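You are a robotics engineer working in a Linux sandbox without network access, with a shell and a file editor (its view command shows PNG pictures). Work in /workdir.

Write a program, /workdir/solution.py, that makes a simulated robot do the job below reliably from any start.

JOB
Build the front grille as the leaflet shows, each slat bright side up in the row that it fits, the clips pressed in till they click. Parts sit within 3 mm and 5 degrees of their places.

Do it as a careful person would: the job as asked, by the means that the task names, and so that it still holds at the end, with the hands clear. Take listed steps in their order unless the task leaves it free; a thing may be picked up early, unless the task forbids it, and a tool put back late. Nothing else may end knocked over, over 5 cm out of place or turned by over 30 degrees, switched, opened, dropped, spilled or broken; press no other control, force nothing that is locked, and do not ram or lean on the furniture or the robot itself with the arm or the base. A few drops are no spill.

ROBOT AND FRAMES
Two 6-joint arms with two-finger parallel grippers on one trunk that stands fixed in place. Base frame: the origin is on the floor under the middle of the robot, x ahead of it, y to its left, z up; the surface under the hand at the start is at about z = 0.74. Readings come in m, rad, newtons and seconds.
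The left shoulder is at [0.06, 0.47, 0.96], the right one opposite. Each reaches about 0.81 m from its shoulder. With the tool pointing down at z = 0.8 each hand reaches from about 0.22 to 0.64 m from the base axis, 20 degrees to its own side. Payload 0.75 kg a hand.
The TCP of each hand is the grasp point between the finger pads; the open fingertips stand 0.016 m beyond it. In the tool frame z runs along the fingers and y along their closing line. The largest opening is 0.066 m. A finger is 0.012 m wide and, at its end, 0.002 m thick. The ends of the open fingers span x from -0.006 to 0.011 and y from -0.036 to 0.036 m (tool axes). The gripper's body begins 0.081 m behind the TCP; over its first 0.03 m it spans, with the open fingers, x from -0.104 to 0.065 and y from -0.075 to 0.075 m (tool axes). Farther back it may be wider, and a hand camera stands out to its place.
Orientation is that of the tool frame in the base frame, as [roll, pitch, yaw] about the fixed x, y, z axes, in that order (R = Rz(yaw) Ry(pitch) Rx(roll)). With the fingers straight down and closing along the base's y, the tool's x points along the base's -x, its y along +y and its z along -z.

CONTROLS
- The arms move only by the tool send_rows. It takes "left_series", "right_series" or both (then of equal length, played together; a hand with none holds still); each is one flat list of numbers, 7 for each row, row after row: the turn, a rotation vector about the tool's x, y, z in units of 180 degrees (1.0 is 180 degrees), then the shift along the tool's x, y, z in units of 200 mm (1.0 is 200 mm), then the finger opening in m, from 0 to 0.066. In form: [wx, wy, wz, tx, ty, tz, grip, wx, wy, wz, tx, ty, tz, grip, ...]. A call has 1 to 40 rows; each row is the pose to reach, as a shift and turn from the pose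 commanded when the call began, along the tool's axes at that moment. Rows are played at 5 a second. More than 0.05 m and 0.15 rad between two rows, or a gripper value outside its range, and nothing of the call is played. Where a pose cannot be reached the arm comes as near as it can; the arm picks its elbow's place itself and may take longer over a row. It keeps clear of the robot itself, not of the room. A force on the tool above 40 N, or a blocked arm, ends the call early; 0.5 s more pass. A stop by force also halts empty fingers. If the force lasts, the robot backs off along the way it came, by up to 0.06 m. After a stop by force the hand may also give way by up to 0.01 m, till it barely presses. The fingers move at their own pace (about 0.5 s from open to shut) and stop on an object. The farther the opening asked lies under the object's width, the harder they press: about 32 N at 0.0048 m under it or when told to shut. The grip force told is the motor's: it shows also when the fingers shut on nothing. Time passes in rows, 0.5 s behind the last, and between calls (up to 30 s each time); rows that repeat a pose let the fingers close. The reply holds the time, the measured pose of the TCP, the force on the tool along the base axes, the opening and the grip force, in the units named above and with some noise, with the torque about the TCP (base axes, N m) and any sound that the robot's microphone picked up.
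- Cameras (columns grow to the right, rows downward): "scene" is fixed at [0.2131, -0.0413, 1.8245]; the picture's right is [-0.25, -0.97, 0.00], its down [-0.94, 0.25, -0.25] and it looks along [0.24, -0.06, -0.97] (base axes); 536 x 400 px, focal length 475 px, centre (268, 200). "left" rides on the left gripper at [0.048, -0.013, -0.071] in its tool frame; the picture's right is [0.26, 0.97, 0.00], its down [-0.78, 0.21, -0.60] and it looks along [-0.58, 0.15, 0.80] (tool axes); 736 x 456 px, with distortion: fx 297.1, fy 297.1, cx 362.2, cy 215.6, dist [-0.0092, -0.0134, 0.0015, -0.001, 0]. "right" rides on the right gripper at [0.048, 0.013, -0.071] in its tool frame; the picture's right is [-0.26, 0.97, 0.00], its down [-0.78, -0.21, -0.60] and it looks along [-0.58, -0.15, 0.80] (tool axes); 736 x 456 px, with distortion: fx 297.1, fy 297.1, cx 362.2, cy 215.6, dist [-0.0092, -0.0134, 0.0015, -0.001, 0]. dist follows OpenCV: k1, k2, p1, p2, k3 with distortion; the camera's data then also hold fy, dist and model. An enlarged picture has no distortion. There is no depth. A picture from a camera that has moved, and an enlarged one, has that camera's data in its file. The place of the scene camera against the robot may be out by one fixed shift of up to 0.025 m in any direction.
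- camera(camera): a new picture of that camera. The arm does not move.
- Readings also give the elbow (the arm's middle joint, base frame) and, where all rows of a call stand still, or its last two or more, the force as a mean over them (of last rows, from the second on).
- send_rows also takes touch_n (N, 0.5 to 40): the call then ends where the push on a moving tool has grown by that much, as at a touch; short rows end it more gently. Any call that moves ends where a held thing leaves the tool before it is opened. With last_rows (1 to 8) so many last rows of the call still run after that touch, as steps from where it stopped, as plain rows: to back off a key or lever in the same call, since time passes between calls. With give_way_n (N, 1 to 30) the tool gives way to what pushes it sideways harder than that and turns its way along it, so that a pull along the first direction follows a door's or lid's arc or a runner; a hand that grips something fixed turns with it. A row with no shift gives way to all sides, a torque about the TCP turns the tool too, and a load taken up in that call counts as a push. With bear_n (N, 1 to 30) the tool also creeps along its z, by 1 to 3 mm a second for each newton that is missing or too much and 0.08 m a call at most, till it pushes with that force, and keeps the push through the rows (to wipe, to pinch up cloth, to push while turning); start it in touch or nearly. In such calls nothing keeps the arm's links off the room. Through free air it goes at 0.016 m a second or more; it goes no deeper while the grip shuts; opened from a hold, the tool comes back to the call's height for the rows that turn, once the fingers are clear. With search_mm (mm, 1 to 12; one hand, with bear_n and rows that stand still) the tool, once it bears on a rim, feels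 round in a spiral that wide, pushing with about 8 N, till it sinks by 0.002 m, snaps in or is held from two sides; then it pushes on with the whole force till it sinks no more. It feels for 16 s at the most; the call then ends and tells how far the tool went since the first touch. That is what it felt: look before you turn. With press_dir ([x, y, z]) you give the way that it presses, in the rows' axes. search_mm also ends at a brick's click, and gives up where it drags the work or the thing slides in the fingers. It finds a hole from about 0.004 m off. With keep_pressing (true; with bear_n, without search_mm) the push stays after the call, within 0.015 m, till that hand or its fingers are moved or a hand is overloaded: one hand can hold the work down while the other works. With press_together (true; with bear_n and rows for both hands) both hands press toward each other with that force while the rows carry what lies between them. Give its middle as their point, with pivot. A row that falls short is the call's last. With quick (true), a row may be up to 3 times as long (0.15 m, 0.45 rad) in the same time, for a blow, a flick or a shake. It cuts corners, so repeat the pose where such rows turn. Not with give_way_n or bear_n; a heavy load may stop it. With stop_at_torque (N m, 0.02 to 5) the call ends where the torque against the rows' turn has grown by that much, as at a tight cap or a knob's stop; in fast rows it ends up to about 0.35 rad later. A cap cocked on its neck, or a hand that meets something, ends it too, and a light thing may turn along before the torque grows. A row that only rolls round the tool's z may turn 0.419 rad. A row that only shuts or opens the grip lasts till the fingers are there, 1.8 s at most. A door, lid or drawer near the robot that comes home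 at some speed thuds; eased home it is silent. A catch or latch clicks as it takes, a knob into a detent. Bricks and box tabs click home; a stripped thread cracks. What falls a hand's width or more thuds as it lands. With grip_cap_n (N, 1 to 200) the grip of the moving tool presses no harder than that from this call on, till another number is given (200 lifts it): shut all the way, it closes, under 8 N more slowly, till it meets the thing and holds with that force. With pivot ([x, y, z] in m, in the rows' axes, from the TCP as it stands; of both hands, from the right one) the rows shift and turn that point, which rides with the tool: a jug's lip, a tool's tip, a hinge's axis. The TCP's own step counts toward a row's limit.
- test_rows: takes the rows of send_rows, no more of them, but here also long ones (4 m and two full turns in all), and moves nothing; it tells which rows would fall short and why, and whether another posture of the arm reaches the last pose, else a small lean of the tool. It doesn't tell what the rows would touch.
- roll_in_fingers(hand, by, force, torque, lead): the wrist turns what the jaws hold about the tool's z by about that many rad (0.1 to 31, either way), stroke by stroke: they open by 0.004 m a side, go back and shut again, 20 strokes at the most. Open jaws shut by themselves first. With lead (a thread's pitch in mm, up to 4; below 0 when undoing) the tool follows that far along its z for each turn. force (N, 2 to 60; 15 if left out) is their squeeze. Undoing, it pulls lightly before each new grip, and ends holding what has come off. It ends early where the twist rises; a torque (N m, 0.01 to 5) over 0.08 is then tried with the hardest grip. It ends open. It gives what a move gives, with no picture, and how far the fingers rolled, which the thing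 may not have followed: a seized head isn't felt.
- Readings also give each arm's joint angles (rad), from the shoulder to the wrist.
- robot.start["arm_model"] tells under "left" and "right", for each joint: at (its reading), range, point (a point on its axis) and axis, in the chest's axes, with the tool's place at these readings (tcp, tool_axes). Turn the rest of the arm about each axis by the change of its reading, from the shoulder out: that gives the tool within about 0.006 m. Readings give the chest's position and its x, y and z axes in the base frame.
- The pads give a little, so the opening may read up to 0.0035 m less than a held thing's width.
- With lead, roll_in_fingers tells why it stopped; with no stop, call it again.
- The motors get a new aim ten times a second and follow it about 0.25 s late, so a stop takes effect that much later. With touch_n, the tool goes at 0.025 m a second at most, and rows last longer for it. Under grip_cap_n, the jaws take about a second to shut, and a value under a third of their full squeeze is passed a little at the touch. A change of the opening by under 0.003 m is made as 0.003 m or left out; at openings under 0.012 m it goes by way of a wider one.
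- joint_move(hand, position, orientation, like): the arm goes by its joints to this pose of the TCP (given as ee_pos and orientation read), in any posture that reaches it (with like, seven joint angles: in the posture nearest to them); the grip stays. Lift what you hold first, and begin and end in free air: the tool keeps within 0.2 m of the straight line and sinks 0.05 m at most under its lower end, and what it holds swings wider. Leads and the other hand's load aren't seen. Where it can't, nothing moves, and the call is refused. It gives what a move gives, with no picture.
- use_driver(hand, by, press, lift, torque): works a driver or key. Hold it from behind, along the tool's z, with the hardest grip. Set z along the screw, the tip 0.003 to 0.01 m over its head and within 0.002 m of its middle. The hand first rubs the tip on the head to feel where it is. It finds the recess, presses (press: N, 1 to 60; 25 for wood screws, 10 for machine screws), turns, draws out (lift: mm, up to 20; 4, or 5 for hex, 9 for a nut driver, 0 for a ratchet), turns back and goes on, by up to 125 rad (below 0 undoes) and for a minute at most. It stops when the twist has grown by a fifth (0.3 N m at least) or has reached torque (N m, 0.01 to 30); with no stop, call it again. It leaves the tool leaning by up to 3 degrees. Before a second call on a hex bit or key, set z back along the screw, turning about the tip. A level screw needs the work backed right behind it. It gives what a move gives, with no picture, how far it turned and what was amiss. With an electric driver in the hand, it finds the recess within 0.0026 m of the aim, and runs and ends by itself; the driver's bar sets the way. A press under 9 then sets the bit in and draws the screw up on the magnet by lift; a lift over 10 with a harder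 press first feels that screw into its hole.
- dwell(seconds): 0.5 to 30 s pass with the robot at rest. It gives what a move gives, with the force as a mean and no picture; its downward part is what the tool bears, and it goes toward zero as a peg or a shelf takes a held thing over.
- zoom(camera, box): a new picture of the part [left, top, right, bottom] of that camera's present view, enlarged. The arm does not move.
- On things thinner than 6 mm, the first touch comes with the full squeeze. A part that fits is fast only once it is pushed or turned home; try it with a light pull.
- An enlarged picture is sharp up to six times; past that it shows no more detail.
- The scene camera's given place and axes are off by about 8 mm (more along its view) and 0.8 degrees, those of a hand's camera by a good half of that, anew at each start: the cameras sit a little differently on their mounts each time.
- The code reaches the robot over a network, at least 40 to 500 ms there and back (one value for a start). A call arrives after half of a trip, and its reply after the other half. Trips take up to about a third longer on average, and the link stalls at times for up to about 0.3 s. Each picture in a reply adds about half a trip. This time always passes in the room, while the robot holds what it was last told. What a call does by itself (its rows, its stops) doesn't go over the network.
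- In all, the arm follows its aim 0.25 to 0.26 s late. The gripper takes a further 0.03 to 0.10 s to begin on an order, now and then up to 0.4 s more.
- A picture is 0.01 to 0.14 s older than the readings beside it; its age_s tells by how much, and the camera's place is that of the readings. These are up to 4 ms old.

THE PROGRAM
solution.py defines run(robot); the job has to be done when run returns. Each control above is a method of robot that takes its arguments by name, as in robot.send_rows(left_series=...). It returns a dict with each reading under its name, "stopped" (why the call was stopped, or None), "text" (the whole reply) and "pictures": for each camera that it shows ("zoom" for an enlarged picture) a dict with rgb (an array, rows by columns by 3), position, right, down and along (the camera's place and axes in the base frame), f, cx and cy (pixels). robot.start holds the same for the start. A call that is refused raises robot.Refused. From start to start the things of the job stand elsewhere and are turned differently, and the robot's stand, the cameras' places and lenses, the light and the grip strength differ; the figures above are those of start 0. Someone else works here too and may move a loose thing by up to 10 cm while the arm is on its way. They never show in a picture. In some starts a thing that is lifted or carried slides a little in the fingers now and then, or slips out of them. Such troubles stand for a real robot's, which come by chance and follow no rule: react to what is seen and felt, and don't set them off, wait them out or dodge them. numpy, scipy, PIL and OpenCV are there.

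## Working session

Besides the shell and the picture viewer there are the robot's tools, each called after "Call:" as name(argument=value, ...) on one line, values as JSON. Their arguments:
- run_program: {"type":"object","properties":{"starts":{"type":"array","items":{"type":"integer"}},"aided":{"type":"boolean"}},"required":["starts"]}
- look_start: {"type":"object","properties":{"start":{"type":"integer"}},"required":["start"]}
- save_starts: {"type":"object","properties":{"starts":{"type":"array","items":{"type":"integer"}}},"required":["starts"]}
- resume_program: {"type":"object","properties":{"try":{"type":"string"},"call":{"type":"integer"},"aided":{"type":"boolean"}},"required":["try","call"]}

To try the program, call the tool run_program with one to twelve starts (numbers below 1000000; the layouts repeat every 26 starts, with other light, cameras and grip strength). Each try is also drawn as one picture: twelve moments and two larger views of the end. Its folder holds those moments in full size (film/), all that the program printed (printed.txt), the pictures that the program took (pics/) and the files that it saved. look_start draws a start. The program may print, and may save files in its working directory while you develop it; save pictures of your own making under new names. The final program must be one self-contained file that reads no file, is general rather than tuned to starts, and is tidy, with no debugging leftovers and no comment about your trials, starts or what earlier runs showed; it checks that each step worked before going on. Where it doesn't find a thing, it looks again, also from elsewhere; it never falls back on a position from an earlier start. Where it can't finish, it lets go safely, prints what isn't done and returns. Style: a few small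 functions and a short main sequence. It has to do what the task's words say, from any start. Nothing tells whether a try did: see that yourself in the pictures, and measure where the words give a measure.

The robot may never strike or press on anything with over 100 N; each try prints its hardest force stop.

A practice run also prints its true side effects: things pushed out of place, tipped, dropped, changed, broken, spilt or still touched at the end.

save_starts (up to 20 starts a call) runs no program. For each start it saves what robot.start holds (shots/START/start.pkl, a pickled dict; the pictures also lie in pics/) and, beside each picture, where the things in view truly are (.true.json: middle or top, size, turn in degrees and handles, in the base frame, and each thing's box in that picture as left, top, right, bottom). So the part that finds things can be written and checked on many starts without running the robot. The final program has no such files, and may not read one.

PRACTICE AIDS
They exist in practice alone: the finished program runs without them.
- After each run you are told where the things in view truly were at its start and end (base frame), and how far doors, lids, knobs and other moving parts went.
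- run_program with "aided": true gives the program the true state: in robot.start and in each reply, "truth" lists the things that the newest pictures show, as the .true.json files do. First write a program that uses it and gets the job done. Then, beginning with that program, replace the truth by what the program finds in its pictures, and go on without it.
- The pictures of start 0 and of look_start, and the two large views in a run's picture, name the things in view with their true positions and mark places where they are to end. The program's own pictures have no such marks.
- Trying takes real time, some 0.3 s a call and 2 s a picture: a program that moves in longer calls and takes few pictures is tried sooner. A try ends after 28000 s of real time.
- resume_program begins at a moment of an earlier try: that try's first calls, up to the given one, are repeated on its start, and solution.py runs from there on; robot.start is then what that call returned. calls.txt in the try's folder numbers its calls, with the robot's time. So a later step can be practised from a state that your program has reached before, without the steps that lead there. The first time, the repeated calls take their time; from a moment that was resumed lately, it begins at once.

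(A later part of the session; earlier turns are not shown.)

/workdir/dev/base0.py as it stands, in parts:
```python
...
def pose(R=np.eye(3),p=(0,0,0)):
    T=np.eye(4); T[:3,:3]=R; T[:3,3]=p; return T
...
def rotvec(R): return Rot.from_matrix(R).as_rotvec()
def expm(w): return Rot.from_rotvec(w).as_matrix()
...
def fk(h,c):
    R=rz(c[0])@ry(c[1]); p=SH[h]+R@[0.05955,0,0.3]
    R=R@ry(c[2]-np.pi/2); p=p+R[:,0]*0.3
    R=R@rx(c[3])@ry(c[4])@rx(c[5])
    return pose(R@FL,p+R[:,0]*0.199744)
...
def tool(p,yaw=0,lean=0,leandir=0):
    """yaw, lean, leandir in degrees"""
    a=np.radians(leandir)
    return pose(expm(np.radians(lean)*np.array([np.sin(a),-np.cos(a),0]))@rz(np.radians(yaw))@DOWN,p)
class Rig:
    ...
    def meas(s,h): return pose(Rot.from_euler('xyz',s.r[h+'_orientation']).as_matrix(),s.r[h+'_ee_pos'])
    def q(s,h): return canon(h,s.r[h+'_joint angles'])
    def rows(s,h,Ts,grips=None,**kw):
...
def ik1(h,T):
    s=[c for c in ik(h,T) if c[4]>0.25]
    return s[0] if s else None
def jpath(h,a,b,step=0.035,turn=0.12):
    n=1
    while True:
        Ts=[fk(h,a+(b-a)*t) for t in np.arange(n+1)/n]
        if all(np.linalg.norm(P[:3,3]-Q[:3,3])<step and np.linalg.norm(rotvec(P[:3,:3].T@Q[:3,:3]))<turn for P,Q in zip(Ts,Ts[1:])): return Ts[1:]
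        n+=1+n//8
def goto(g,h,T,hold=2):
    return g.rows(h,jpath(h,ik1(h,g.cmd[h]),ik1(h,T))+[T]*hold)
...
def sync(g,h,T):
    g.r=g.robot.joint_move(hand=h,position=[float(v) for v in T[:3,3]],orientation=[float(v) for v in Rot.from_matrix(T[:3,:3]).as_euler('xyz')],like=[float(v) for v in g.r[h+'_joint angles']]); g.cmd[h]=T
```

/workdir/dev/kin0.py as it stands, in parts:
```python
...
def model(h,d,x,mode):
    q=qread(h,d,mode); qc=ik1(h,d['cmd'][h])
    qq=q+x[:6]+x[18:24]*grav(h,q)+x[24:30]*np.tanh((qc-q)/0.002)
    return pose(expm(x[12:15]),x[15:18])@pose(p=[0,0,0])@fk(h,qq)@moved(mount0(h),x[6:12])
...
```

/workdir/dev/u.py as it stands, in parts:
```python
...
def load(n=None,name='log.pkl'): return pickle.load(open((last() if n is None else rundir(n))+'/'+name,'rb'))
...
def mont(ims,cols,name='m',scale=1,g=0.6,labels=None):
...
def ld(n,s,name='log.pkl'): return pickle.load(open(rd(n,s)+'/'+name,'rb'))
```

```bash
cd /workdir/dev; python3 -c "
from u import *
from base0 import *
im=np.full((1000,1500,3),255,'uint8')
for a,(s,o) in enumerate(((1,0),(1,40),(15,0),(15,40))):
  L=ld(11,s)[o:o+40]
  def v(q):
    T=fk('left',q); e=Rot.from_matrix(T[:3,:3]).as_euler('xyz'); e[0]%=2*np.pi; e[2]%=2*np.pi; return np.r_[T[:3,3]*1.5,e]
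  c=np.array([v(x[2]) for x in L]); q=np.array([v(x[4]) for x in L]); m=c.mean(0)
  for j in range(6):
    cv2.rectangle(im,(j*250,a*250),(j*250+250,a*250+250),(0,0,0))
    for i in range(40):
        cv2.circle(im,(int(j*250+125+(c[i,j]-m[j])*10000),int(a*250+125-(q[i,j]-q[:,j].mean())*10000)),3,[(255,0,0),(0,160,0),(0,0,255),(0,0,0),(255,0,255)][i//8],-1)
cv2.imwrite('../tmp/a.png',im)
"
```

```text
(no output)
```

View /workdir/tmp/a.png

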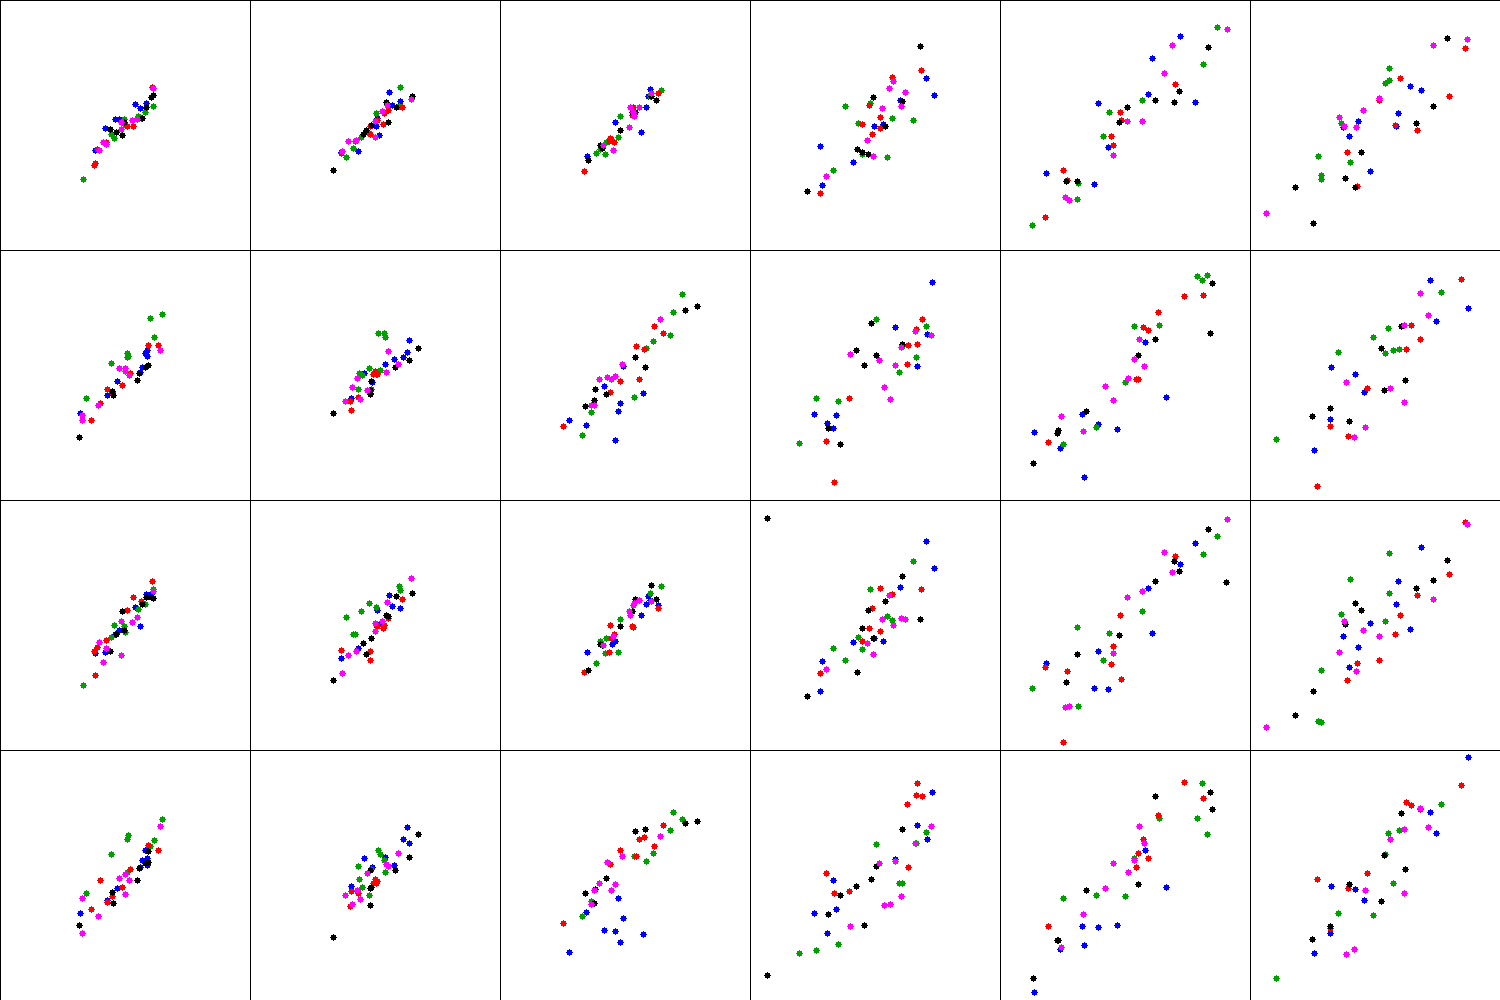

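```bash
cd /workdir/dev; python3 -c "
from u import *
from base0 import *
np.set_printoptions(precision=1)
L=ld(10,1)
def v(q):
    T=fk('left',q); e=Rot.from_matrix(T[:3,:3]).as_euler('xyz'); e[0]%=2*np.pi; e[2]%=2*np.pi; return np.r_[T[:3,3],e]*1000
pc=pq=0
for h,tag,c,m,q,t,f in L[1:45]:
    print(v(c)[3:],v(q)[3:],'dc',v(c)-pc,'dq',v(q)-pq); pc=v(c); pq=v(q)
"
```

```text
[3141.6    0.  3141.6] [3128.1  -28.4 3141.8] dc [ 419.6  300.2  870.1 3141.6    0.  3141.6] dq [ 416.9  300.7  859.5 3128.1  -28.4 3141.8]
[3131.4  -11.8 3139. ] [3119.9  -32.2 3138.1] dc [ -1.8   3.9  -3.2 -10.1 -11.8  -2.6] dq [-1.8  2.2 -1.7 -8.2 -3.8 -3.7]
[3121.5  -23.8 3136.5] [3116.4  -40.6 3138.3] dc [ -1.8   3.9  -3.2 -10.  -12.   -2.5] dq [-0.9  3.9 -0.9 -3.5 -8.3  0.2]
[3111.6  -35.9 3134. ] [3107.5  -46.5 3134.8] dc [ -1.9   3.9  -3.1  -9.8 -12.1  -2.4] dq [-0.9  3.5 -0.6 -8.9 -5.9 -3.5]
[3102.   -48.1 3131.7] [3103.9  -55.9 3135. ] dc [ -1.9   3.9  -3.1  -9.7 -12.2  -2.3] dq [-1.8  4.6 -2.1 -3.6 -9.5  0.2]
[3092.4  -60.4 3129.5] [3092.   -62.7 3129. ] dc [ -2.    3.9  -3.   -9.5 -12.3  -2.2] dq [ -1.5   2.6  -1.7 -11.9  -6.8  -6. ]
[3083.1  -72.9 3127.3] [3083.9  -77.9 3129.6] dc [ -2.    3.9  -2.9  -9.4 -12.5  -2.1] dq [ -2.3   3.5  -3.1  -8.1 -15.1   0.6]
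[3073.9  -85.5 3125.3] [3077.9  -90.8 3124. ] dc [ -2.1   3.9  -2.9  -9.2 -12.6  -2.1] dq [ -2.3   4.3  -2.6  -6.  -13.   -5.5]
[3064.8  -98.2 3123.3] [3064.1 -103.6 3120.6] dc [ -2.1   3.9  -2.8  -9.1 -12.7  -2. ] dq [ -2.4   4.2  -2.7 -13.9 -12.8  -3.4]
[3073.9  -85.5 3125.3] [3062.8 -108.5 3121.4] dc [ 2.1 -3.9  2.8  9.1 12.7  2. ] dq [-0.8  0.2 -0.7 -1.2 -4.9  0.8]
[3083.1  -72.9 3127.3] [3071.4 -102.2 3126.6] dc [ 2.1 -3.9  2.9  9.2 12.6  2.1] dq [ 1.5 -2.   0.2  8.5  6.3  5.1]
[3092.4  -60.4 3129.5] [3073.1  -97.4 3124.2] dc [ 2.  -3.9  2.9  9.4 12.5  2.1] dq [ 0.2 -2.1 -0.1  1.7  4.8 -2.3]
[3102.   -48.1 3131.7] [3086.3  -87.7 3133.4] dc [ 2.  -3.9  3.   9.5 12.3  2.2] dq [ 2.3 -3.9  0.9 13.2  9.8  9.2]
[3111.6  -35.9 3134. ] [3091.9  -73.6 3129.9] dc [ 1.9 -3.9  3.1  9.7 12.2  2.3] dq [ 2.4 -4.4  2.6  5.6 14.  -3.6]
[3121.5  -23.8 3136.5] [3101.9  -68.1 3137.4] dc [ 1.9 -3.9  3.1  9.8 12.1  2.4] dq [ 1.2 -3.   2.6 10.   5.5  7.6]
[3131.4  -11.8 3139. ] [3112.2  -44.2 3132.7] dc [ 1.8 -3.9  3.2 10.  12.   2.5] dq [ 2.4 -5.8  4.1 10.4 23.9 -4.7]
[3141.6    0.  3141.6] [3120.1  -42.3 3140.9] dc [ 1.8 -3.9  3.2 10.1 11.8  2.6] dq [ 0.6 -1.8  1.5  7.9  1.9  8.2]
[3151.9   11.7 3144.3] [3135.2  -27.3 3143.5] dc [ 1.7 -4.   3.3 10.3 11.7  2.7] dq [ 2.1 -5.7  4.1 15.1 15.   2.6]
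[3162.4   23.2 3147.1] [3141.2  -20.2 3147. ] dc [ 1.6 -4.   3.3 10.5 11.6  2.8] dq [ 1.2 -3.3  3.3  6.   7.   3.5]
[3173.    34.7 3150. ] [3150.    -5.7 3146.1] dc [ 1.6 -4.   3.4 10.6 11.4  2.9] dq [ 2.  -3.5  2.7  8.9 14.6 -0.9]
[3183.8   45.9 3153.1] [3164.3    6.2 3151. ] dc [ 1.5 -4.   3.5 10.8 11.3  3. ] dq [ 2.2 -3.6  3.1 14.3 11.9  5. ]
[3194.8   57.  3156.2] [3172.6   13.2 3148.8] dc [ 1.5 -4.   3.5 11.  11.1  3.1] dq [ 1.1 -4.6  2.9  8.3  7.  -2.3]
[3205.9   68.  3159.4] [3183.4   24.2 3160.7] dc [ 1.4 -4.   3.6 11.1 11.   3.2] dq [ 1.3 -2.9  3.4 10.8 11.  12. ]
[3217.2   78.8 3162.8] [3193.5   42.3 3161.2] dc [ 1.4 -4.   3.6 11.3 10.8  3.3] dq [ 1.8 -5.   5.1 10.  18.2  0.5]
[3228.7   89.5 3166.2] [3203.1   47.4 3165.1] dc [ 1.3 -4.   3.7 11.5 10.7  3.4] dq [ 2.6 -2.6  3.   9.6  5.   3.9]
[3217.2   78.8 3162.8] [3202.7   52.1 3161.7] dc [ -1.3   4.   -3.7 -11.5 -10.7  -3.4] dq [ 0.4 -0.6  0.4 -0.4  4.8 -3.4]
[3205.9   68.  3159.4] [3194.9   50.6 3157.8] dc [ -1.4   4.   -3.6 -11.3 -10.8  -3.3] dq [-1.   1.8 -1.4 -7.7 -1.5 -3.9]
[3194.8   57.  3156.2] [3187.7   44.3 3157.3] dc [ -1.4   4.   -3.6 -11.1 -11.   -3.2] dq [-1.2  2.3 -0.7 -7.2 -6.4 -0.5]
[3183.8   45.9 3153.1] [3177.1   34.2 3152.3] dc [ -1.5   4.   -3.5 -11.  -11.1  -3.1] dq [ -1.8   5.   -2.  -10.6 -10.1  -5.1]
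[3173.    34.7 3150. ] [3173.9   24.7 3153.1] dc [ -1.5   4.   -3.5 -10.8 -11.3  -3. ] dq [-0.8  3.2 -1.  -3.2 -9.5  0.8]
[3162.4   23.2 3147.1] [3158.8   15.6 3144. ] dc [ -1.6   4.   -3.4 -10.6 -11.4  -2.9] dq [ -1.6   2.8  -3.7 -15.2  -9.1  -9. ]
[3151.9   11.7 3144.3] [3153.8    5.9 3143. ] dc [ -1.6   4.   -3.3 -10.5 -11.6  -2.8] dq [-0.8  4.9 -3.4 -5.  -9.7 -1.1]
[3141.6    0.  3141.6] [3137.1   -9.4 3139.6] dc [ -1.7   4.   -3.3 -10.3 -11.7  -2.7] dq [ -1.8   4.5  -4.1 -16.7 -15.3  -3.4]
[3141.6    0.  3141.6] [3137.1   -9.4 3138.6] dc [0. 0. 0. 0. 0. 0.] dq [ 0.  0.  0.  0. -0. -1.]
[3141.6    0.  3141.6] [3137.1   -9.4 3138.6] dc [0. 0. 0. 0. 0. 0.] dq [0. 0. 0. 0. 0. 0.]
[3141.6    0.  3141.6] [3136.3  -11.2 3138.6] dc [0. 0. 0. 0. 0. 0.] dq [-0.4  0.2  0.  -0.9 -1.8  0. ]
[3228.7   89.5 3166.2] [3201.9   46.9 3160.7] dc [ 12.1 -31.7  27.9  87.1  89.5  24.6] dq [  7.  -25.3  14.9  65.6  58.1  22.1]
[3228.7   89.5 3166.2] [3204.    49.1 3161.3] dc [0. 0. 0. 0. 0. 0.] dq [ 0.9 -0.6  0.8  2.2  2.2  0.6]
[3141.6    0.  3141.6] [3141.6   -3.8 3144.7] dc [-12.1  31.7 -27.9 -87.1 -89.5 -24.6] dq [ -7.   25.1 -13.3 -62.4 -52.9 -16.6]
[3141.6    0.  3141.6] [3141.6   -3.8 3144.7] dc [0. 0. 0. 0. 0. 0.] dq [0. 0. 0. 0. 0. 0.]
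[3137.5   -4.7 3140.5] [3138.7  -10.1 3143.7] dc [-0.7  1.6 -1.3 -4.1 -4.7 -1.1] dq [-0.7  1.6 -2.1 -3.  -6.3 -1. ]
[3133.5   -9.4 3139.5] [3136.2  -15.6 3135.7] dc [-0.7  1.6 -1.3 -4.1 -4.7 -1. ] dq [-0.9  1.3 -1.9 -2.4 -5.5 -8. ]
[3129.4  -14.2 3138.5] [3127.7  -16.1 3130.9] dc [-0.7  1.6 -1.3 -4.  -4.8 -1. ] dq [-0.4  1.9 -0.5 -8.5 -0.5 -4.8]
[3125.4  -19.  3137.5] [3123.5  -25.2 3135. ] dc [-0.7  1.6 -1.3 -4.  -4.8 -1. ] dq [-1.4  2.4 -2.5 -4.2 -9.1  4.1]
```

```bash
cd /workdir/dev; cat base0.py - > ../solution.py <<'EOF'
def run(robot):
    g=Rig(robot); out=[]; rng=np.random.default_rng(0)
    rec=lambda h,tag: out.append((h,tag,ik1(h,g.cmd[h]),ik1(h,g.meas(h)),g.q(h),g.r['t'],g.r[h+'_wrist_force']))
    h='left'; s=1
    sync(g,h,g.meas(h))
    T=tool([0.42,s*0.3,0.87],10)
    goto(g,h,T)
    for ax in (-1,0,1,2):
        for k in range(8 if ax<0 else 20):
            T2=pose(expm(np.eye(3)[ax]*0.001*k*(ax>=0))@T[:3,:3],T[:3,3])
            t=ik1(h,T2); d=0.03; n=4; b=t-d*np.array([1,1,-1,1,1,1])
            g.rows(h,jpath(h,ik1(h,g.cmd[h]),b)+[fk(h,b)]*1+[fk(h,b+(t-b)*(i+1)/n) for i in range(n)]+[fk(h,t)]); rec(h,ax)
    pickle.dump(out,open('log.pkl','wb'))
EOF
```

```text
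(no output)
```

Call:
run_program(starts=[1], aided=true)

```text
start 1: the program ran to its end; ended at 138 s after 70 calls; force stops 0; side effects: none; picture: runs/012_start1/film.png
truly, at the start (base frame, m): grille frame middle [0.411, -0.13, 0.755], turned -92.0 degrees; shortest grille slat middle [0.44, 0.135, 0.76], turned 0.0 degrees; short grille slat middle [0.456, 0.309, 0.748], turned -174.0 degrees; medium grille slat middle [0.44, 0.095, 0.76], turned 0.0 degrees; long grille slat middle [0.44, 0.175, 0.76], turned 0.0 degrees; longest grille slat middle [0.44, 0.215, 0.76], turned 0.0 degrees; grille surround middle [0.466, -0.547, 0.747], turned -94.0 degrees; push clip middle [0.565, 0.005, 0.766], turned -89.0 degrees; push clip middle [0.569, -0.068, 0.752], turned 176.0 degrees; push clip middle [0.566, -0.105, 0.766], turned -89.0 degrees; push clip middle [0.637, -0.249, 0.747], turned 51.0 degrees; slat rest middle [0.44, 0.175, 0.746], turned 0.0 degrees; clip stand middle [0.566, -0.077, 0.757], turned -89.0 degrees
truly, at the end (base frame, m): grille frame middle [0.411, -0.13, 0.755], turned -92.0 degrees; shortest grille slat middle [0.44, 0.135, 0.76], turned 0.0 degrees; short grille slat middle [0.456, 0.309, 0.748], turned -174.0 degrees; medium grille slat middle [0.44, 0.095, 0.76], turned 0.0 degrees; long grille slat middle [0.44, 0.175, 0.76], turned 0.0 degrees; longest grille slat middle [0.44, 0.215, 0.76], turned 0.0 degrees; grille surround middle [0.466, -0.547, 0.747], turned -94.0 degrees; push clip middle [0.565, 0.005, 0.766], turned -89.0 degrees; push clip middle [0.569, -0.068, 0.752], turned 176.0 degrees; push clip middle [0.566, -0.105, 0.766], turned -89.0 degrees; push clip middle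 [0.637, -0.249, 0.747], turned 51.0 degrees; slat rest middle [0.44, 0.175, 0.746], turned 0.0 degrees; clip stand middle [0.566, -0.077, 0.757], turned -89.0 degrees
```

```bash
cd /workdir/dev; python3 -c "
from u import *
from base0 import *
np.set_printoptions(precision=1)
L=ld(12,1); T=fk('left',L[0][2])
def v(q):
    U=fk('left',q); return np.r_[(U-T)[:3,3],rotvec(U[:3,:3]@T[:3,:3].T)]*1000
for h,tag,c,m,q,t,f in L: print(tag,v(c)[3:],v(q),(q-L[0][4])*1000)
"
```

```text
-1 [0. 0. 0.] [-5.9  0.2 -5.2  5.8 22.  -0.8] [0. 0. 0. 0. 0. 0.]
-1 [0. 0. 0.] [-6.   0.3 -5.7  9.2 19.3 -0.5] [-2.  0.  2.  5. -3. -5.]
-1 [0. 0. 0.] [-6.   0.8 -6.2  6.  16.4  2.6] [  0.  -2.   7.   3. -10.  -5.]
-1 [0. 0. 0.] [-6.9  1.9 -6.7  8.6 24.   0.1] [ 2.  0.  6.  2. -3.  0.]
-1 [0. 0. 0.] [-6.2  1.6 -6.7  6.9 20.4 -1.9] [ 2.  0.  6.  2. -7.  2.]
-1 [0. 0. 0.] [-6.8  1.2 -6.7  8.6 21.8  1.6] [ 0.  0.  6.  3. -5. -4.]
-1 [0. 0. 0.] [-6.4  0.1 -6.2  6.1 16.4  6.6] [ -2.  -2.   7.   3. -10. -11.]
-1 [0. 0. 0.] [-6.1  0.8 -6.2  3.8 21.9  0.3] [ 2.  0.  4. -2. -5.  2.]
0 [0. 0. 0.] [-6.6  0.6 -7.   8.8 18.4 -1.5] [-2.  0.  7.  5. -9. -4.]
0 [ 1. -0.  0.] [-6.5 -0.  -5.1  5.2 16.8  0.1] [-2. -4.  6.  2. -7. -4.]
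0 [2. 0. 0.] [-7.5  1.  -6.7 11.4 23.8  1.5] [-2.  0.  6.  5. -2. -7.]
0 [3. 0. 0.] [-6.6  0.6 -6.7  9.3 19.3  1.5] [-2.  0.  6.  5. -7. -7.]
0 [4. 0. 0.] [-7.2  0.9 -5.9 10.2 21.1  3.5] [-2. -2.  6.  5. -3. -9.]
0 [5. 0. 0.] [-6.8  0.7 -5.9 13.1 17.4  0.8] [ -4.  -2.   6.  10.  -5. -11.]
0 [6. 0. 0.] [-7.5  0.7 -6.4 10.7 16.4  2.8] [ -4.  -4.  11.   8. -10. -12.]
0 [7. 0. 0.] [-6.8  0.3 -6.2 14.  19.2 -0.2] [ -5.   0.   4.  10.  -3. -11.]
0 [8. 0. 0.] [-6.2  1.7 -6.2 15.5 18.5  1.7] [ -2.   0.   4.  12.  -3. -11.]
0 [ 9. -0.  0.] [-6.9  1.2 -5.4 15.9 19.4 -2.3] [-4. -2.  4. 12.  0. -9.]
0 [10.  0.  0.] [-6.9  1.3 -6.1 17.4 16.5  2. ] [ -5.  -2.   7.  15.  -5. -16.]
0 [11.  0.  0.] [-7.   0.8 -7.  16.8 21.2 -1.3] [ -5.   2.   4.  12.  -2. -11.]
0 [12. -0.  0.] [-5.7  1.  -6.9 23.7 17.8 -3.2] [ -7.   5.  -1.  21.   0. -16.]
0 [13.  0.  0.] [-6.8  0.4 -6.5 19.2 20.   3.1] [ -7.   2.   2.  15.   0. -19.]
0 [14.  0.  0.] [-7.2  1.  -6.2 20.7 19.3  1. ] [ -7.   0.   4.  17.   0. -18.]
0 [15.  0. -0.] [-7.6  1.5 -6.9 23.9 22.2 -4.1] [ -7.   2.   4.  19.   2. -14.]
0 [16.  0. -0.] [-6.9  1.2 -7.1 24.4 23.   0.9] [ -7.   5.   0.  19.   4. -19.]
0 [17.  0.  0.] [-6.6  1.1 -5.9 23.1 20.4 -4.1] [ -7.   2.   0.  19.   4. -14.]
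0 [18.  0.  0.] [-5.9  1.1 -6.4 25.1 20.5 -1.1] [ -7.   5.  -3.  21.   5. -18.]
0 [19.  0. -0.] [-6.1  0.8 -6.4 23.6 21.2  3. ] [ -7.   5.  -3.  19.   5. -21.]
1 [0. 0. 0.] [-6.2  0.4 -6.2  7.5 15.7  1.5] [ -2.  -2.   7.   5. -10.  -7.]
1 [0. 1. 0.] [-6.3  0.9 -7.   8.6 21.8  1.6] [ 0.  2.  4.  3. -5. -4.]
1 [0. 2. 0.] [-7.3  1.2 -6.4  6.1 18.6  2.1] [  0.  -4.  11.   2. -10.  -4.]
1 [0. 3. 0.] [-7.3  1.4 -6.1  9.  22.8  1.5] [ 0. -2.  7.  3. -3. -4.]
1 [0. 4. 0.] [-7.   0.4 -6.2  9.  22.8 -4.5] [-2.  0.  4.  3. -2.  0.]
1 [0. 5. 0.] [-6.5  1.3 -6.2  4.9 20.2  1.2] [ 2. -2.  7.  0. -7.  0.]
1 [-0.  6.  0.] [-6.9  1.9 -7.   9.8 26.8 -2.9] [2. 2. 4. 2. 0. 3.]
1 [0. 7. 0.] [-6.8  0.6 -6.1  8.8 28.4  1.2] [ 0.  3. -1.  0.  5. -2.]
1 [ 0.  8. -0.] [-5.8  1.  -6.7  9.5 30.2 -3.9] [ 2.  7. -5.  0.  7.  5.]
1 [-0.  9.  0.] [-6.5  0.5 -5.7  8.  26.6  1.2] [ 0.  2. -1.  0.  4. -2.]
1 [ 0. 10.  0.] [-6.3  0.9 -5.7  6.4 27.3  0.2] [ 2.  2. -1. -2.  4.  2.]
1 [ 0. 11.  0.] [-6.3  0.9 -6.4  4.8 28.   2.3] [ 3.  3.  0. -4.  2.  2.]
1 [ 0. 12. -0.] [-6.6  1.  -7.2  8.9 32.7  0.2] [ 2.  7. -3. -2.  7.  2.]
1 [ 0. 13.  0.] [-6.4  1.  -6.4  6.5 31.6  2.3] [ 3.  5. -3. -4.  7.  2.]
1 [-0. 14.  0.] [-6.4  1.3 -5.9  4.9 34.6  0.9] [ 5.  5. -5. -7. 11.  7.]
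1 [ 0. 15.  0.] [-6.5  0.4 -6.7  6.6 33.8  0.8] [ 2.  7. -5. -5.  9.  3.]
1 [ 0. 16. -0.] [-5.9  0.5 -6.6  7.8 36.6 -2.2] [  3.  10. -10.  -5.  14.   7.]
1 [ 0. 17.  0.] [-6.6  0.5 -6.7  8.3 37.4  1.8] [ 2.  9. -8. -5. 14.  2.]
1 [ 0. 18.  0.] [-6.6  1.4 -6.5  8.3 41.8 -1.2] [  5.  10. -10.  -7.  19.   9.]
1 [ 0. 19.  0.] [-6.1  0.2 -5.9  5.  34.6  2.9] [ 3.  7. -8. -7. 12.  3.]
2 [0. 0. 0.] [-6.6  0.9 -6.5  9.1 24.9  2.1] [ 0.  2.  2.  2.  0. -4.]
2 [-0.  0.  1.] [-6.2  1.3 -7.   8.8 18.4  1.5] [ 0.  0.  7.  5. -9. -5.]
2 [-0.  0.  2.] [-6.3  0.8 -6.2  9.5 15.9 -1.6] [-2. -2.  7.  7. -9. -5.]
2 [-0.  0.  3.] [-6.6  1.7 -6.4  5.2 16.8  7.1] [  2.  -4.  11.   2. -12.  -7.]
2 [-0.  0.  4.] [-6.3  0.8 -6.   9.2 24.9  7.1] [ 0.  2.  0.  2.  2. -9.]
2 [-0.  0.  5.] [-6.2  0.8 -6.5 12.1 21.2  5.4] [ -2.   2.   2.   7.  -2. -12.]
2 [-0.  0.  6.] [-6.3  0.5 -6.2  9.3 19.3  6.5] [ -2.   0.   4.   5.  -5. -12.]
2 [-0.  0.  7.] [-6.7  0.9 -6.2  6.6 19.5 10.1] [  0.  -2.   7.   2.  -7. -12.]
2 [-0.  0.  8.] [-7.   0.8 -6.7 10.2 21.1 10.5] [ -2.   0.   6.   5.  -5. -16.]
2 [-0.  0.  9.] [-7.   0.3 -7.  12.6 22.1  5.4] [ -4.   2.   4.   7.  -3. -14.]
2 [-0.  0. 10.] [-6.4  0.5 -7.   8.5 17.4 12.5] [ -2.   0.   7.   5. -10. -18.]
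2 [-0.  0. 11.] [-6.5  1.4 -5.9  9.4 19.3 14.5] [  0.  -2.   6.   5.  -5. -18.]
2 [-0.  0. 12.] [-6.1  0.8 -6.7  7.  18.2 16.6] [  0.   0.   6.   3.  -9. -19.]
2 [-0.  0. 13.] [-6.   1.5 -6.9  8.8 24.  14.1] [  2.   3.   2.   2.  -2. -14.]
2 [-0.  0. 14.] [-7.   0.2 -6.2  6.7 19.4 17.1] [ -2.  -2.   7.   2.  -7. -21.]
2 [-0.  0. 15.] [-6.6  1.5 -6.7 10.2 21.1 12.5] [  0.   0.   6.   5.  -5. -16.]
2 [-0.  0. 16.] [-7.2  0.5 -6.7  7.5 19.1 16.6] [ -2.  -2.   9.   3.  -9. -21.]
2 [-0.  0. 17.] [-6.6  0.9 -5.9  5.4 16.8 17.1] [  0.  -4.   9.   2. -10. -19.]
2 [ 0.  0. 18.] [-6.9  0.4 -6.5 10.2 24.4 23.5] [ -2.   2.   2.   3.   0. -28.]
2 [ 0.  0. 19.] [-6.9  1.2 -7.4  7.9 20.  20.6] [  0.   0.   9.   3. -10. -23.]
```

```bash
cd /workdir/dev; cat > kin2.py <<'EOF'
import kin0
from kin0 import *
D=pickle.load(open('cal2.pkl','rb'))
ST=2*np.pi/4096
q=np.array([d['read'][h+'_joint angles'] for (s,h),L in D.items() for d in L])
print('grid resid',np.abs(q/ST-np.round(q/ST)).max(0))
old=kin0.qread
def qread(h,d,mode):
    if mode==3: return np.round(old(h,d,0)/ST)*ST
    if mode==4: return (old(h,d,2)+np.round(old(h,d,0)/ST)*ST)/2
    return old(h,d,mode)
kin0.qread=qread
def fit(h,L,sig,mode):
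    sig=np.array(sig)
    def res(x):
        o=[]
        for d in L:
            W=model(h,d,x*sig,mode); o+=[*rotvec(W[:3,:3]@d['W'][:3,:3].T)/0.0006,*(W-d['W'])[:3,3]/0.00015]
        return np.r_[o,x]
    r=least_squares(res,np.zeros(30),loss='soft_l1',f_scale=2); e=r.fun[:-30].reshape(-1,6)*np.r_[[0.6]*3,[.15]*3]; 
    return r.x*sig,e
for (s,h),L in list(D.items())[:4]:
    b=[.1]*6+[.05]*3+[.02]*3+[.02,.02,.01,.01,.01,.01]
    print(s,h,np.std([qread(h,d,2)-qread(h,d,3) for d in L],0)*1000)
    for mode in range(5):
        x,e=fit(h,L,b+[1e-7]*12,mode)
        print('  ',mode,'rms mrad',e[:,:3].std(0).round(2),'mm',e[:,3:].std(0).round(2))
EOF
python3 kin2.py; python3 -c "
from u import *
L=ld(8,9)
print([(p['tag'],p['cam']) for p in L][:12]); print({k:v for k,v in L[5].items() if k not in('rgb','truth','cmd')})
mont([ld(8,s)[0]['rgb'] for s in (0,9,10,15)]+[p['rgb'] for p in L if p['tag']=='r'][::30],3,'a',0.7)
"
```

```text
grid resid [0.4938 0.4937 0.     0.4938 0.5    0.4938 0.5   ]
0 left [1.2634 2.629  5.1452 2.34   3.2553 4.0016]
   0 rms mrad [0.76 0.65 1.11] mm [0.22 0.27 0.23]
   1 rms mrad [0.43 0.7  0.91] mm [0.16 0.13 0.18]
   2 rms mrad [0.47 0.5  0.74] mm [0.19 0.2  0.17]
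   3 rms mrad [1.08 0.49 1.49] mm [0.33 0.27 0.35]
   4 rms mrad [0.7  0.43 1.  ] mm [0.21 0.22 0.22]
0 right [0.8495 2.0708 4.9054 1.22   2.6328 1.5607]
   0 rms mrad [1.38 0.85 1.12] mm [0.26 0.24 0.34]
   1 rms mrad [1.06 1.   0.5 ] mm [0.24 0.15 0.19]
   2 rms mrad [0.81 0.82 0.32] mm [0.24 0.2  0.22]
   3 rms mrad [1.49 1.18 1.26] mm [0.32 0.31 0.38]
   4 rms mrad [1.08 0.9  0.68] mm [0.26 0.22 0.23]
9 left [0.9359 1.7661 2.6223 0.8607 2.2347 1.2937]
   0 rms mrad [1.07 1.08 1.05] mm [0.37 0.22 0.38]
   1 rms mrad [1.08 1.1  0.95] mm [0.28 0.2  0.2 ]
   2 rms mrad [0.87 1.08 0.53] mm [0.31 0.23 0.15]
   3 rms mrad [1.21 1.24 1.21] mm [0.39 0.25 0.5 ]
   4 rms mrad [0.89 1.09 0.77] mm [0.33 0.19 0.27]
9 right [1.0327 2.3383 4.8457 0.9721 2.9587 1.3804]
   0 rms mrad [1.09 0.82 0.87] mm [0.28 0.19 0.25]
   1 rms mrad [0.96 0.75 0.74] mm [0.22 0.2  0.22]
   2 rms mrad [0.73 0.55 0.61] mm [0.15 0.13 0.18]
   3 rms mrad [1.18 0.87 1.11] mm [0.39 0.28 0.31]
   4 rms mrad [0.89 0.54 0.69] mm [0.25 0.19 0.21]
[('scene', 'scene'), ('f', 'left'), ('fz', 'left'), ('f', 'left'), ('fz', 'left'), ('f', 'left'), ('fz', 'left'), ('f', 'left'), ('fz', 'left'), ('f', 'left'), ('fz', 'left'), ('r', 'left')]
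{'position': array([0.4131, 0.6416, 0.9377]), 'right': array([-0.7051,  0.7089, -0.0153]), 'down': array([0.5694, 0.5789, 0.5836]), 'along': array([ 0.4226,  0.4028, -0.8119]), 'f': 297.1, 'cx': 362.2, 'cy': 215.6, 'fy': 297.1, 'dist': array([-0.0092, -0.0134,  0.0015, -0.001 ,  0.    ]), 'model': 'radial', 'age_s': 0.045, 'cam': 'left', 'tag': 'f', 'read': {'stopped': None, 't': 24.1, 'left_ee_pos': [0.4491, 0.6756, 0.8651], 'left_orientation': [-3.123, -0.012, -2.618], 'left_wrist_force': [-4.6, -2.3, 1.1], 'left_mean force': [-4.5, -1.92, 0.45], 'left_ft_torque': [0.01, -0.09, -0.04], 'left_grip_width': 0.02, 'left_finger_force': 0.0, 'left_joint angles': [-0.496, 0.428, 0.0, 1.639, 0.023, 1.087, 0.017], 'left_elbow': [0.2171, 0.5551, 1.208], 'right_ee_pos': [0.2009, -0.7207, 1.0906], 'right_orientation': [3.122, -0.028, 2.098], 'right_wrist_force': [2.5, -2.4, 1.5], 'right_mean force': [2.1, -2.66, 1.36], 'right_ft_torque': [0.0, -0.02, -0.1], 'right_grip_width': 0.0659, 'right_finger_force': 0.1, 'right_joint angles': [-1.072, -0.215, 0.0, 1.705, 0.019, 1.681, -0.026], 'right_elbow': [0.057, -0.465, 1.266], "left joints allow a turn about the tool's z of": [2.967, -2.967], 'chest position': [0.0002, 0.0001, 0.9601], 'chest axes': [[1.0, 0.0, 0.0], [0.0, 1.0, 0.0], [0.0, 0.0, 1.0]], 'truth': [{'name': 'grille frame', 'centre': [0.367, 0.008, 0.755], 'size': [0.383, 0.199, 0.029], 'yaw': -91.0, 'tilt': 0, 'foot_top_z': [0.74, 0.769]}, {'name': 'shortest grille slat', 'centre': [0.456, 0.327, 0.76], 'size': [0.282, 0.01, 0.016], 'yaw': 9.0, 'tilt': 0, 'foot_top_z': [0.752, 0.768]}, {'name': 'short grille slat', 'centre': [0.436, 0.465, 0.756], 'size': [0.294, 0.01, 0.016], 'yaw': -178.0, 'tilt': 3, 'foot_top_z': [0.74, 0.771]}, {'name': 'medium grille slat', 'centre':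 [0.463, 0.288, 0.76], 'size': [0.306, 0.01, 0.016], 'yaw': 9.0, 'tilt': 0, 'foot_top_z': [0.752, 0.768]}, {'name': 'long grille slat', 'centre': [0.449, 0.367, 0.76], 'size': [0.318, 0.01, 0.016], 'yaw': 9.0, 'tilt': 0, 'foot_top_z': [0.752, 0.768]}, {'name': 'longest grille slat', 'centre': [0.443, 0.406, 0.76], 'size': [0.33, 0.01, 0.016], 'yaw': 9.0, 'tilt': 0, 'foot_top_z': [0.752, 0.768]}, {'name': 'grille surround', 'centre': [0.463, -0.355, 0.747], 'size': [0.372, 0.19, 0.015], 'yaw': 175.0, 'tilt': 0, 'foot_top_z': [0.74, 0.755]}, {'name': 'push clip', 'centre': [0.541, 0.1, 0.747], 'size': [0.018, 0.018, 0.038], 'yaw': -32.0, 'tilt': 77, 'foot_top_z': [0.734, 0.76]}, {'name': 'push clip', 'centre': [0.552, -0.015, 0.766], 'size': [0.018, 0.018, 0.038], 'yaw': -96.0, 'tilt': 0, 'foot_top_z': [0.747, 0.784]}, {'name': 'push clip', 'centre': [0.546, -0.069, 0.766], 'size': [0.018, 0.018, 0.038], 'yaw': -96.0, 'tilt': 0, 'foot_top_z': [0.747, 0.784]}, {'name': 'push clip', 'centre': [0.541, -0.124, 0.766], 'size': [0.018, 0.018, 0.038], 'yaw': -96.0, 'tilt': 0, 'foot_top_z': [0.747, 0.784]}, {'name': 'slat rest', 'centre': [0.449, 0.367, 0.746], 'size': [0.184, 0.19, 0.012], 'yaw': 9.0, 'tilt': 0, 'foot_top_z': [0.74, 0.752]}, {'name': 'parts box', 'centre': [0.865, 0.55, 0.78], 'size': [0.42, 0.14, 0.08], 'yaw': -93.0, 'tilt': 0, 'foot_top_z': [0.74, 0.82]}]}, 'frame': {'name': 'grille frame', 'centre': [0.367, 0.008, 0.755], 'size': [0.383, 0.199, 0.029], 'yaw': -91.0, 'tilt': 0, 'foot_top_z': [0.74, 0.769]}}
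```

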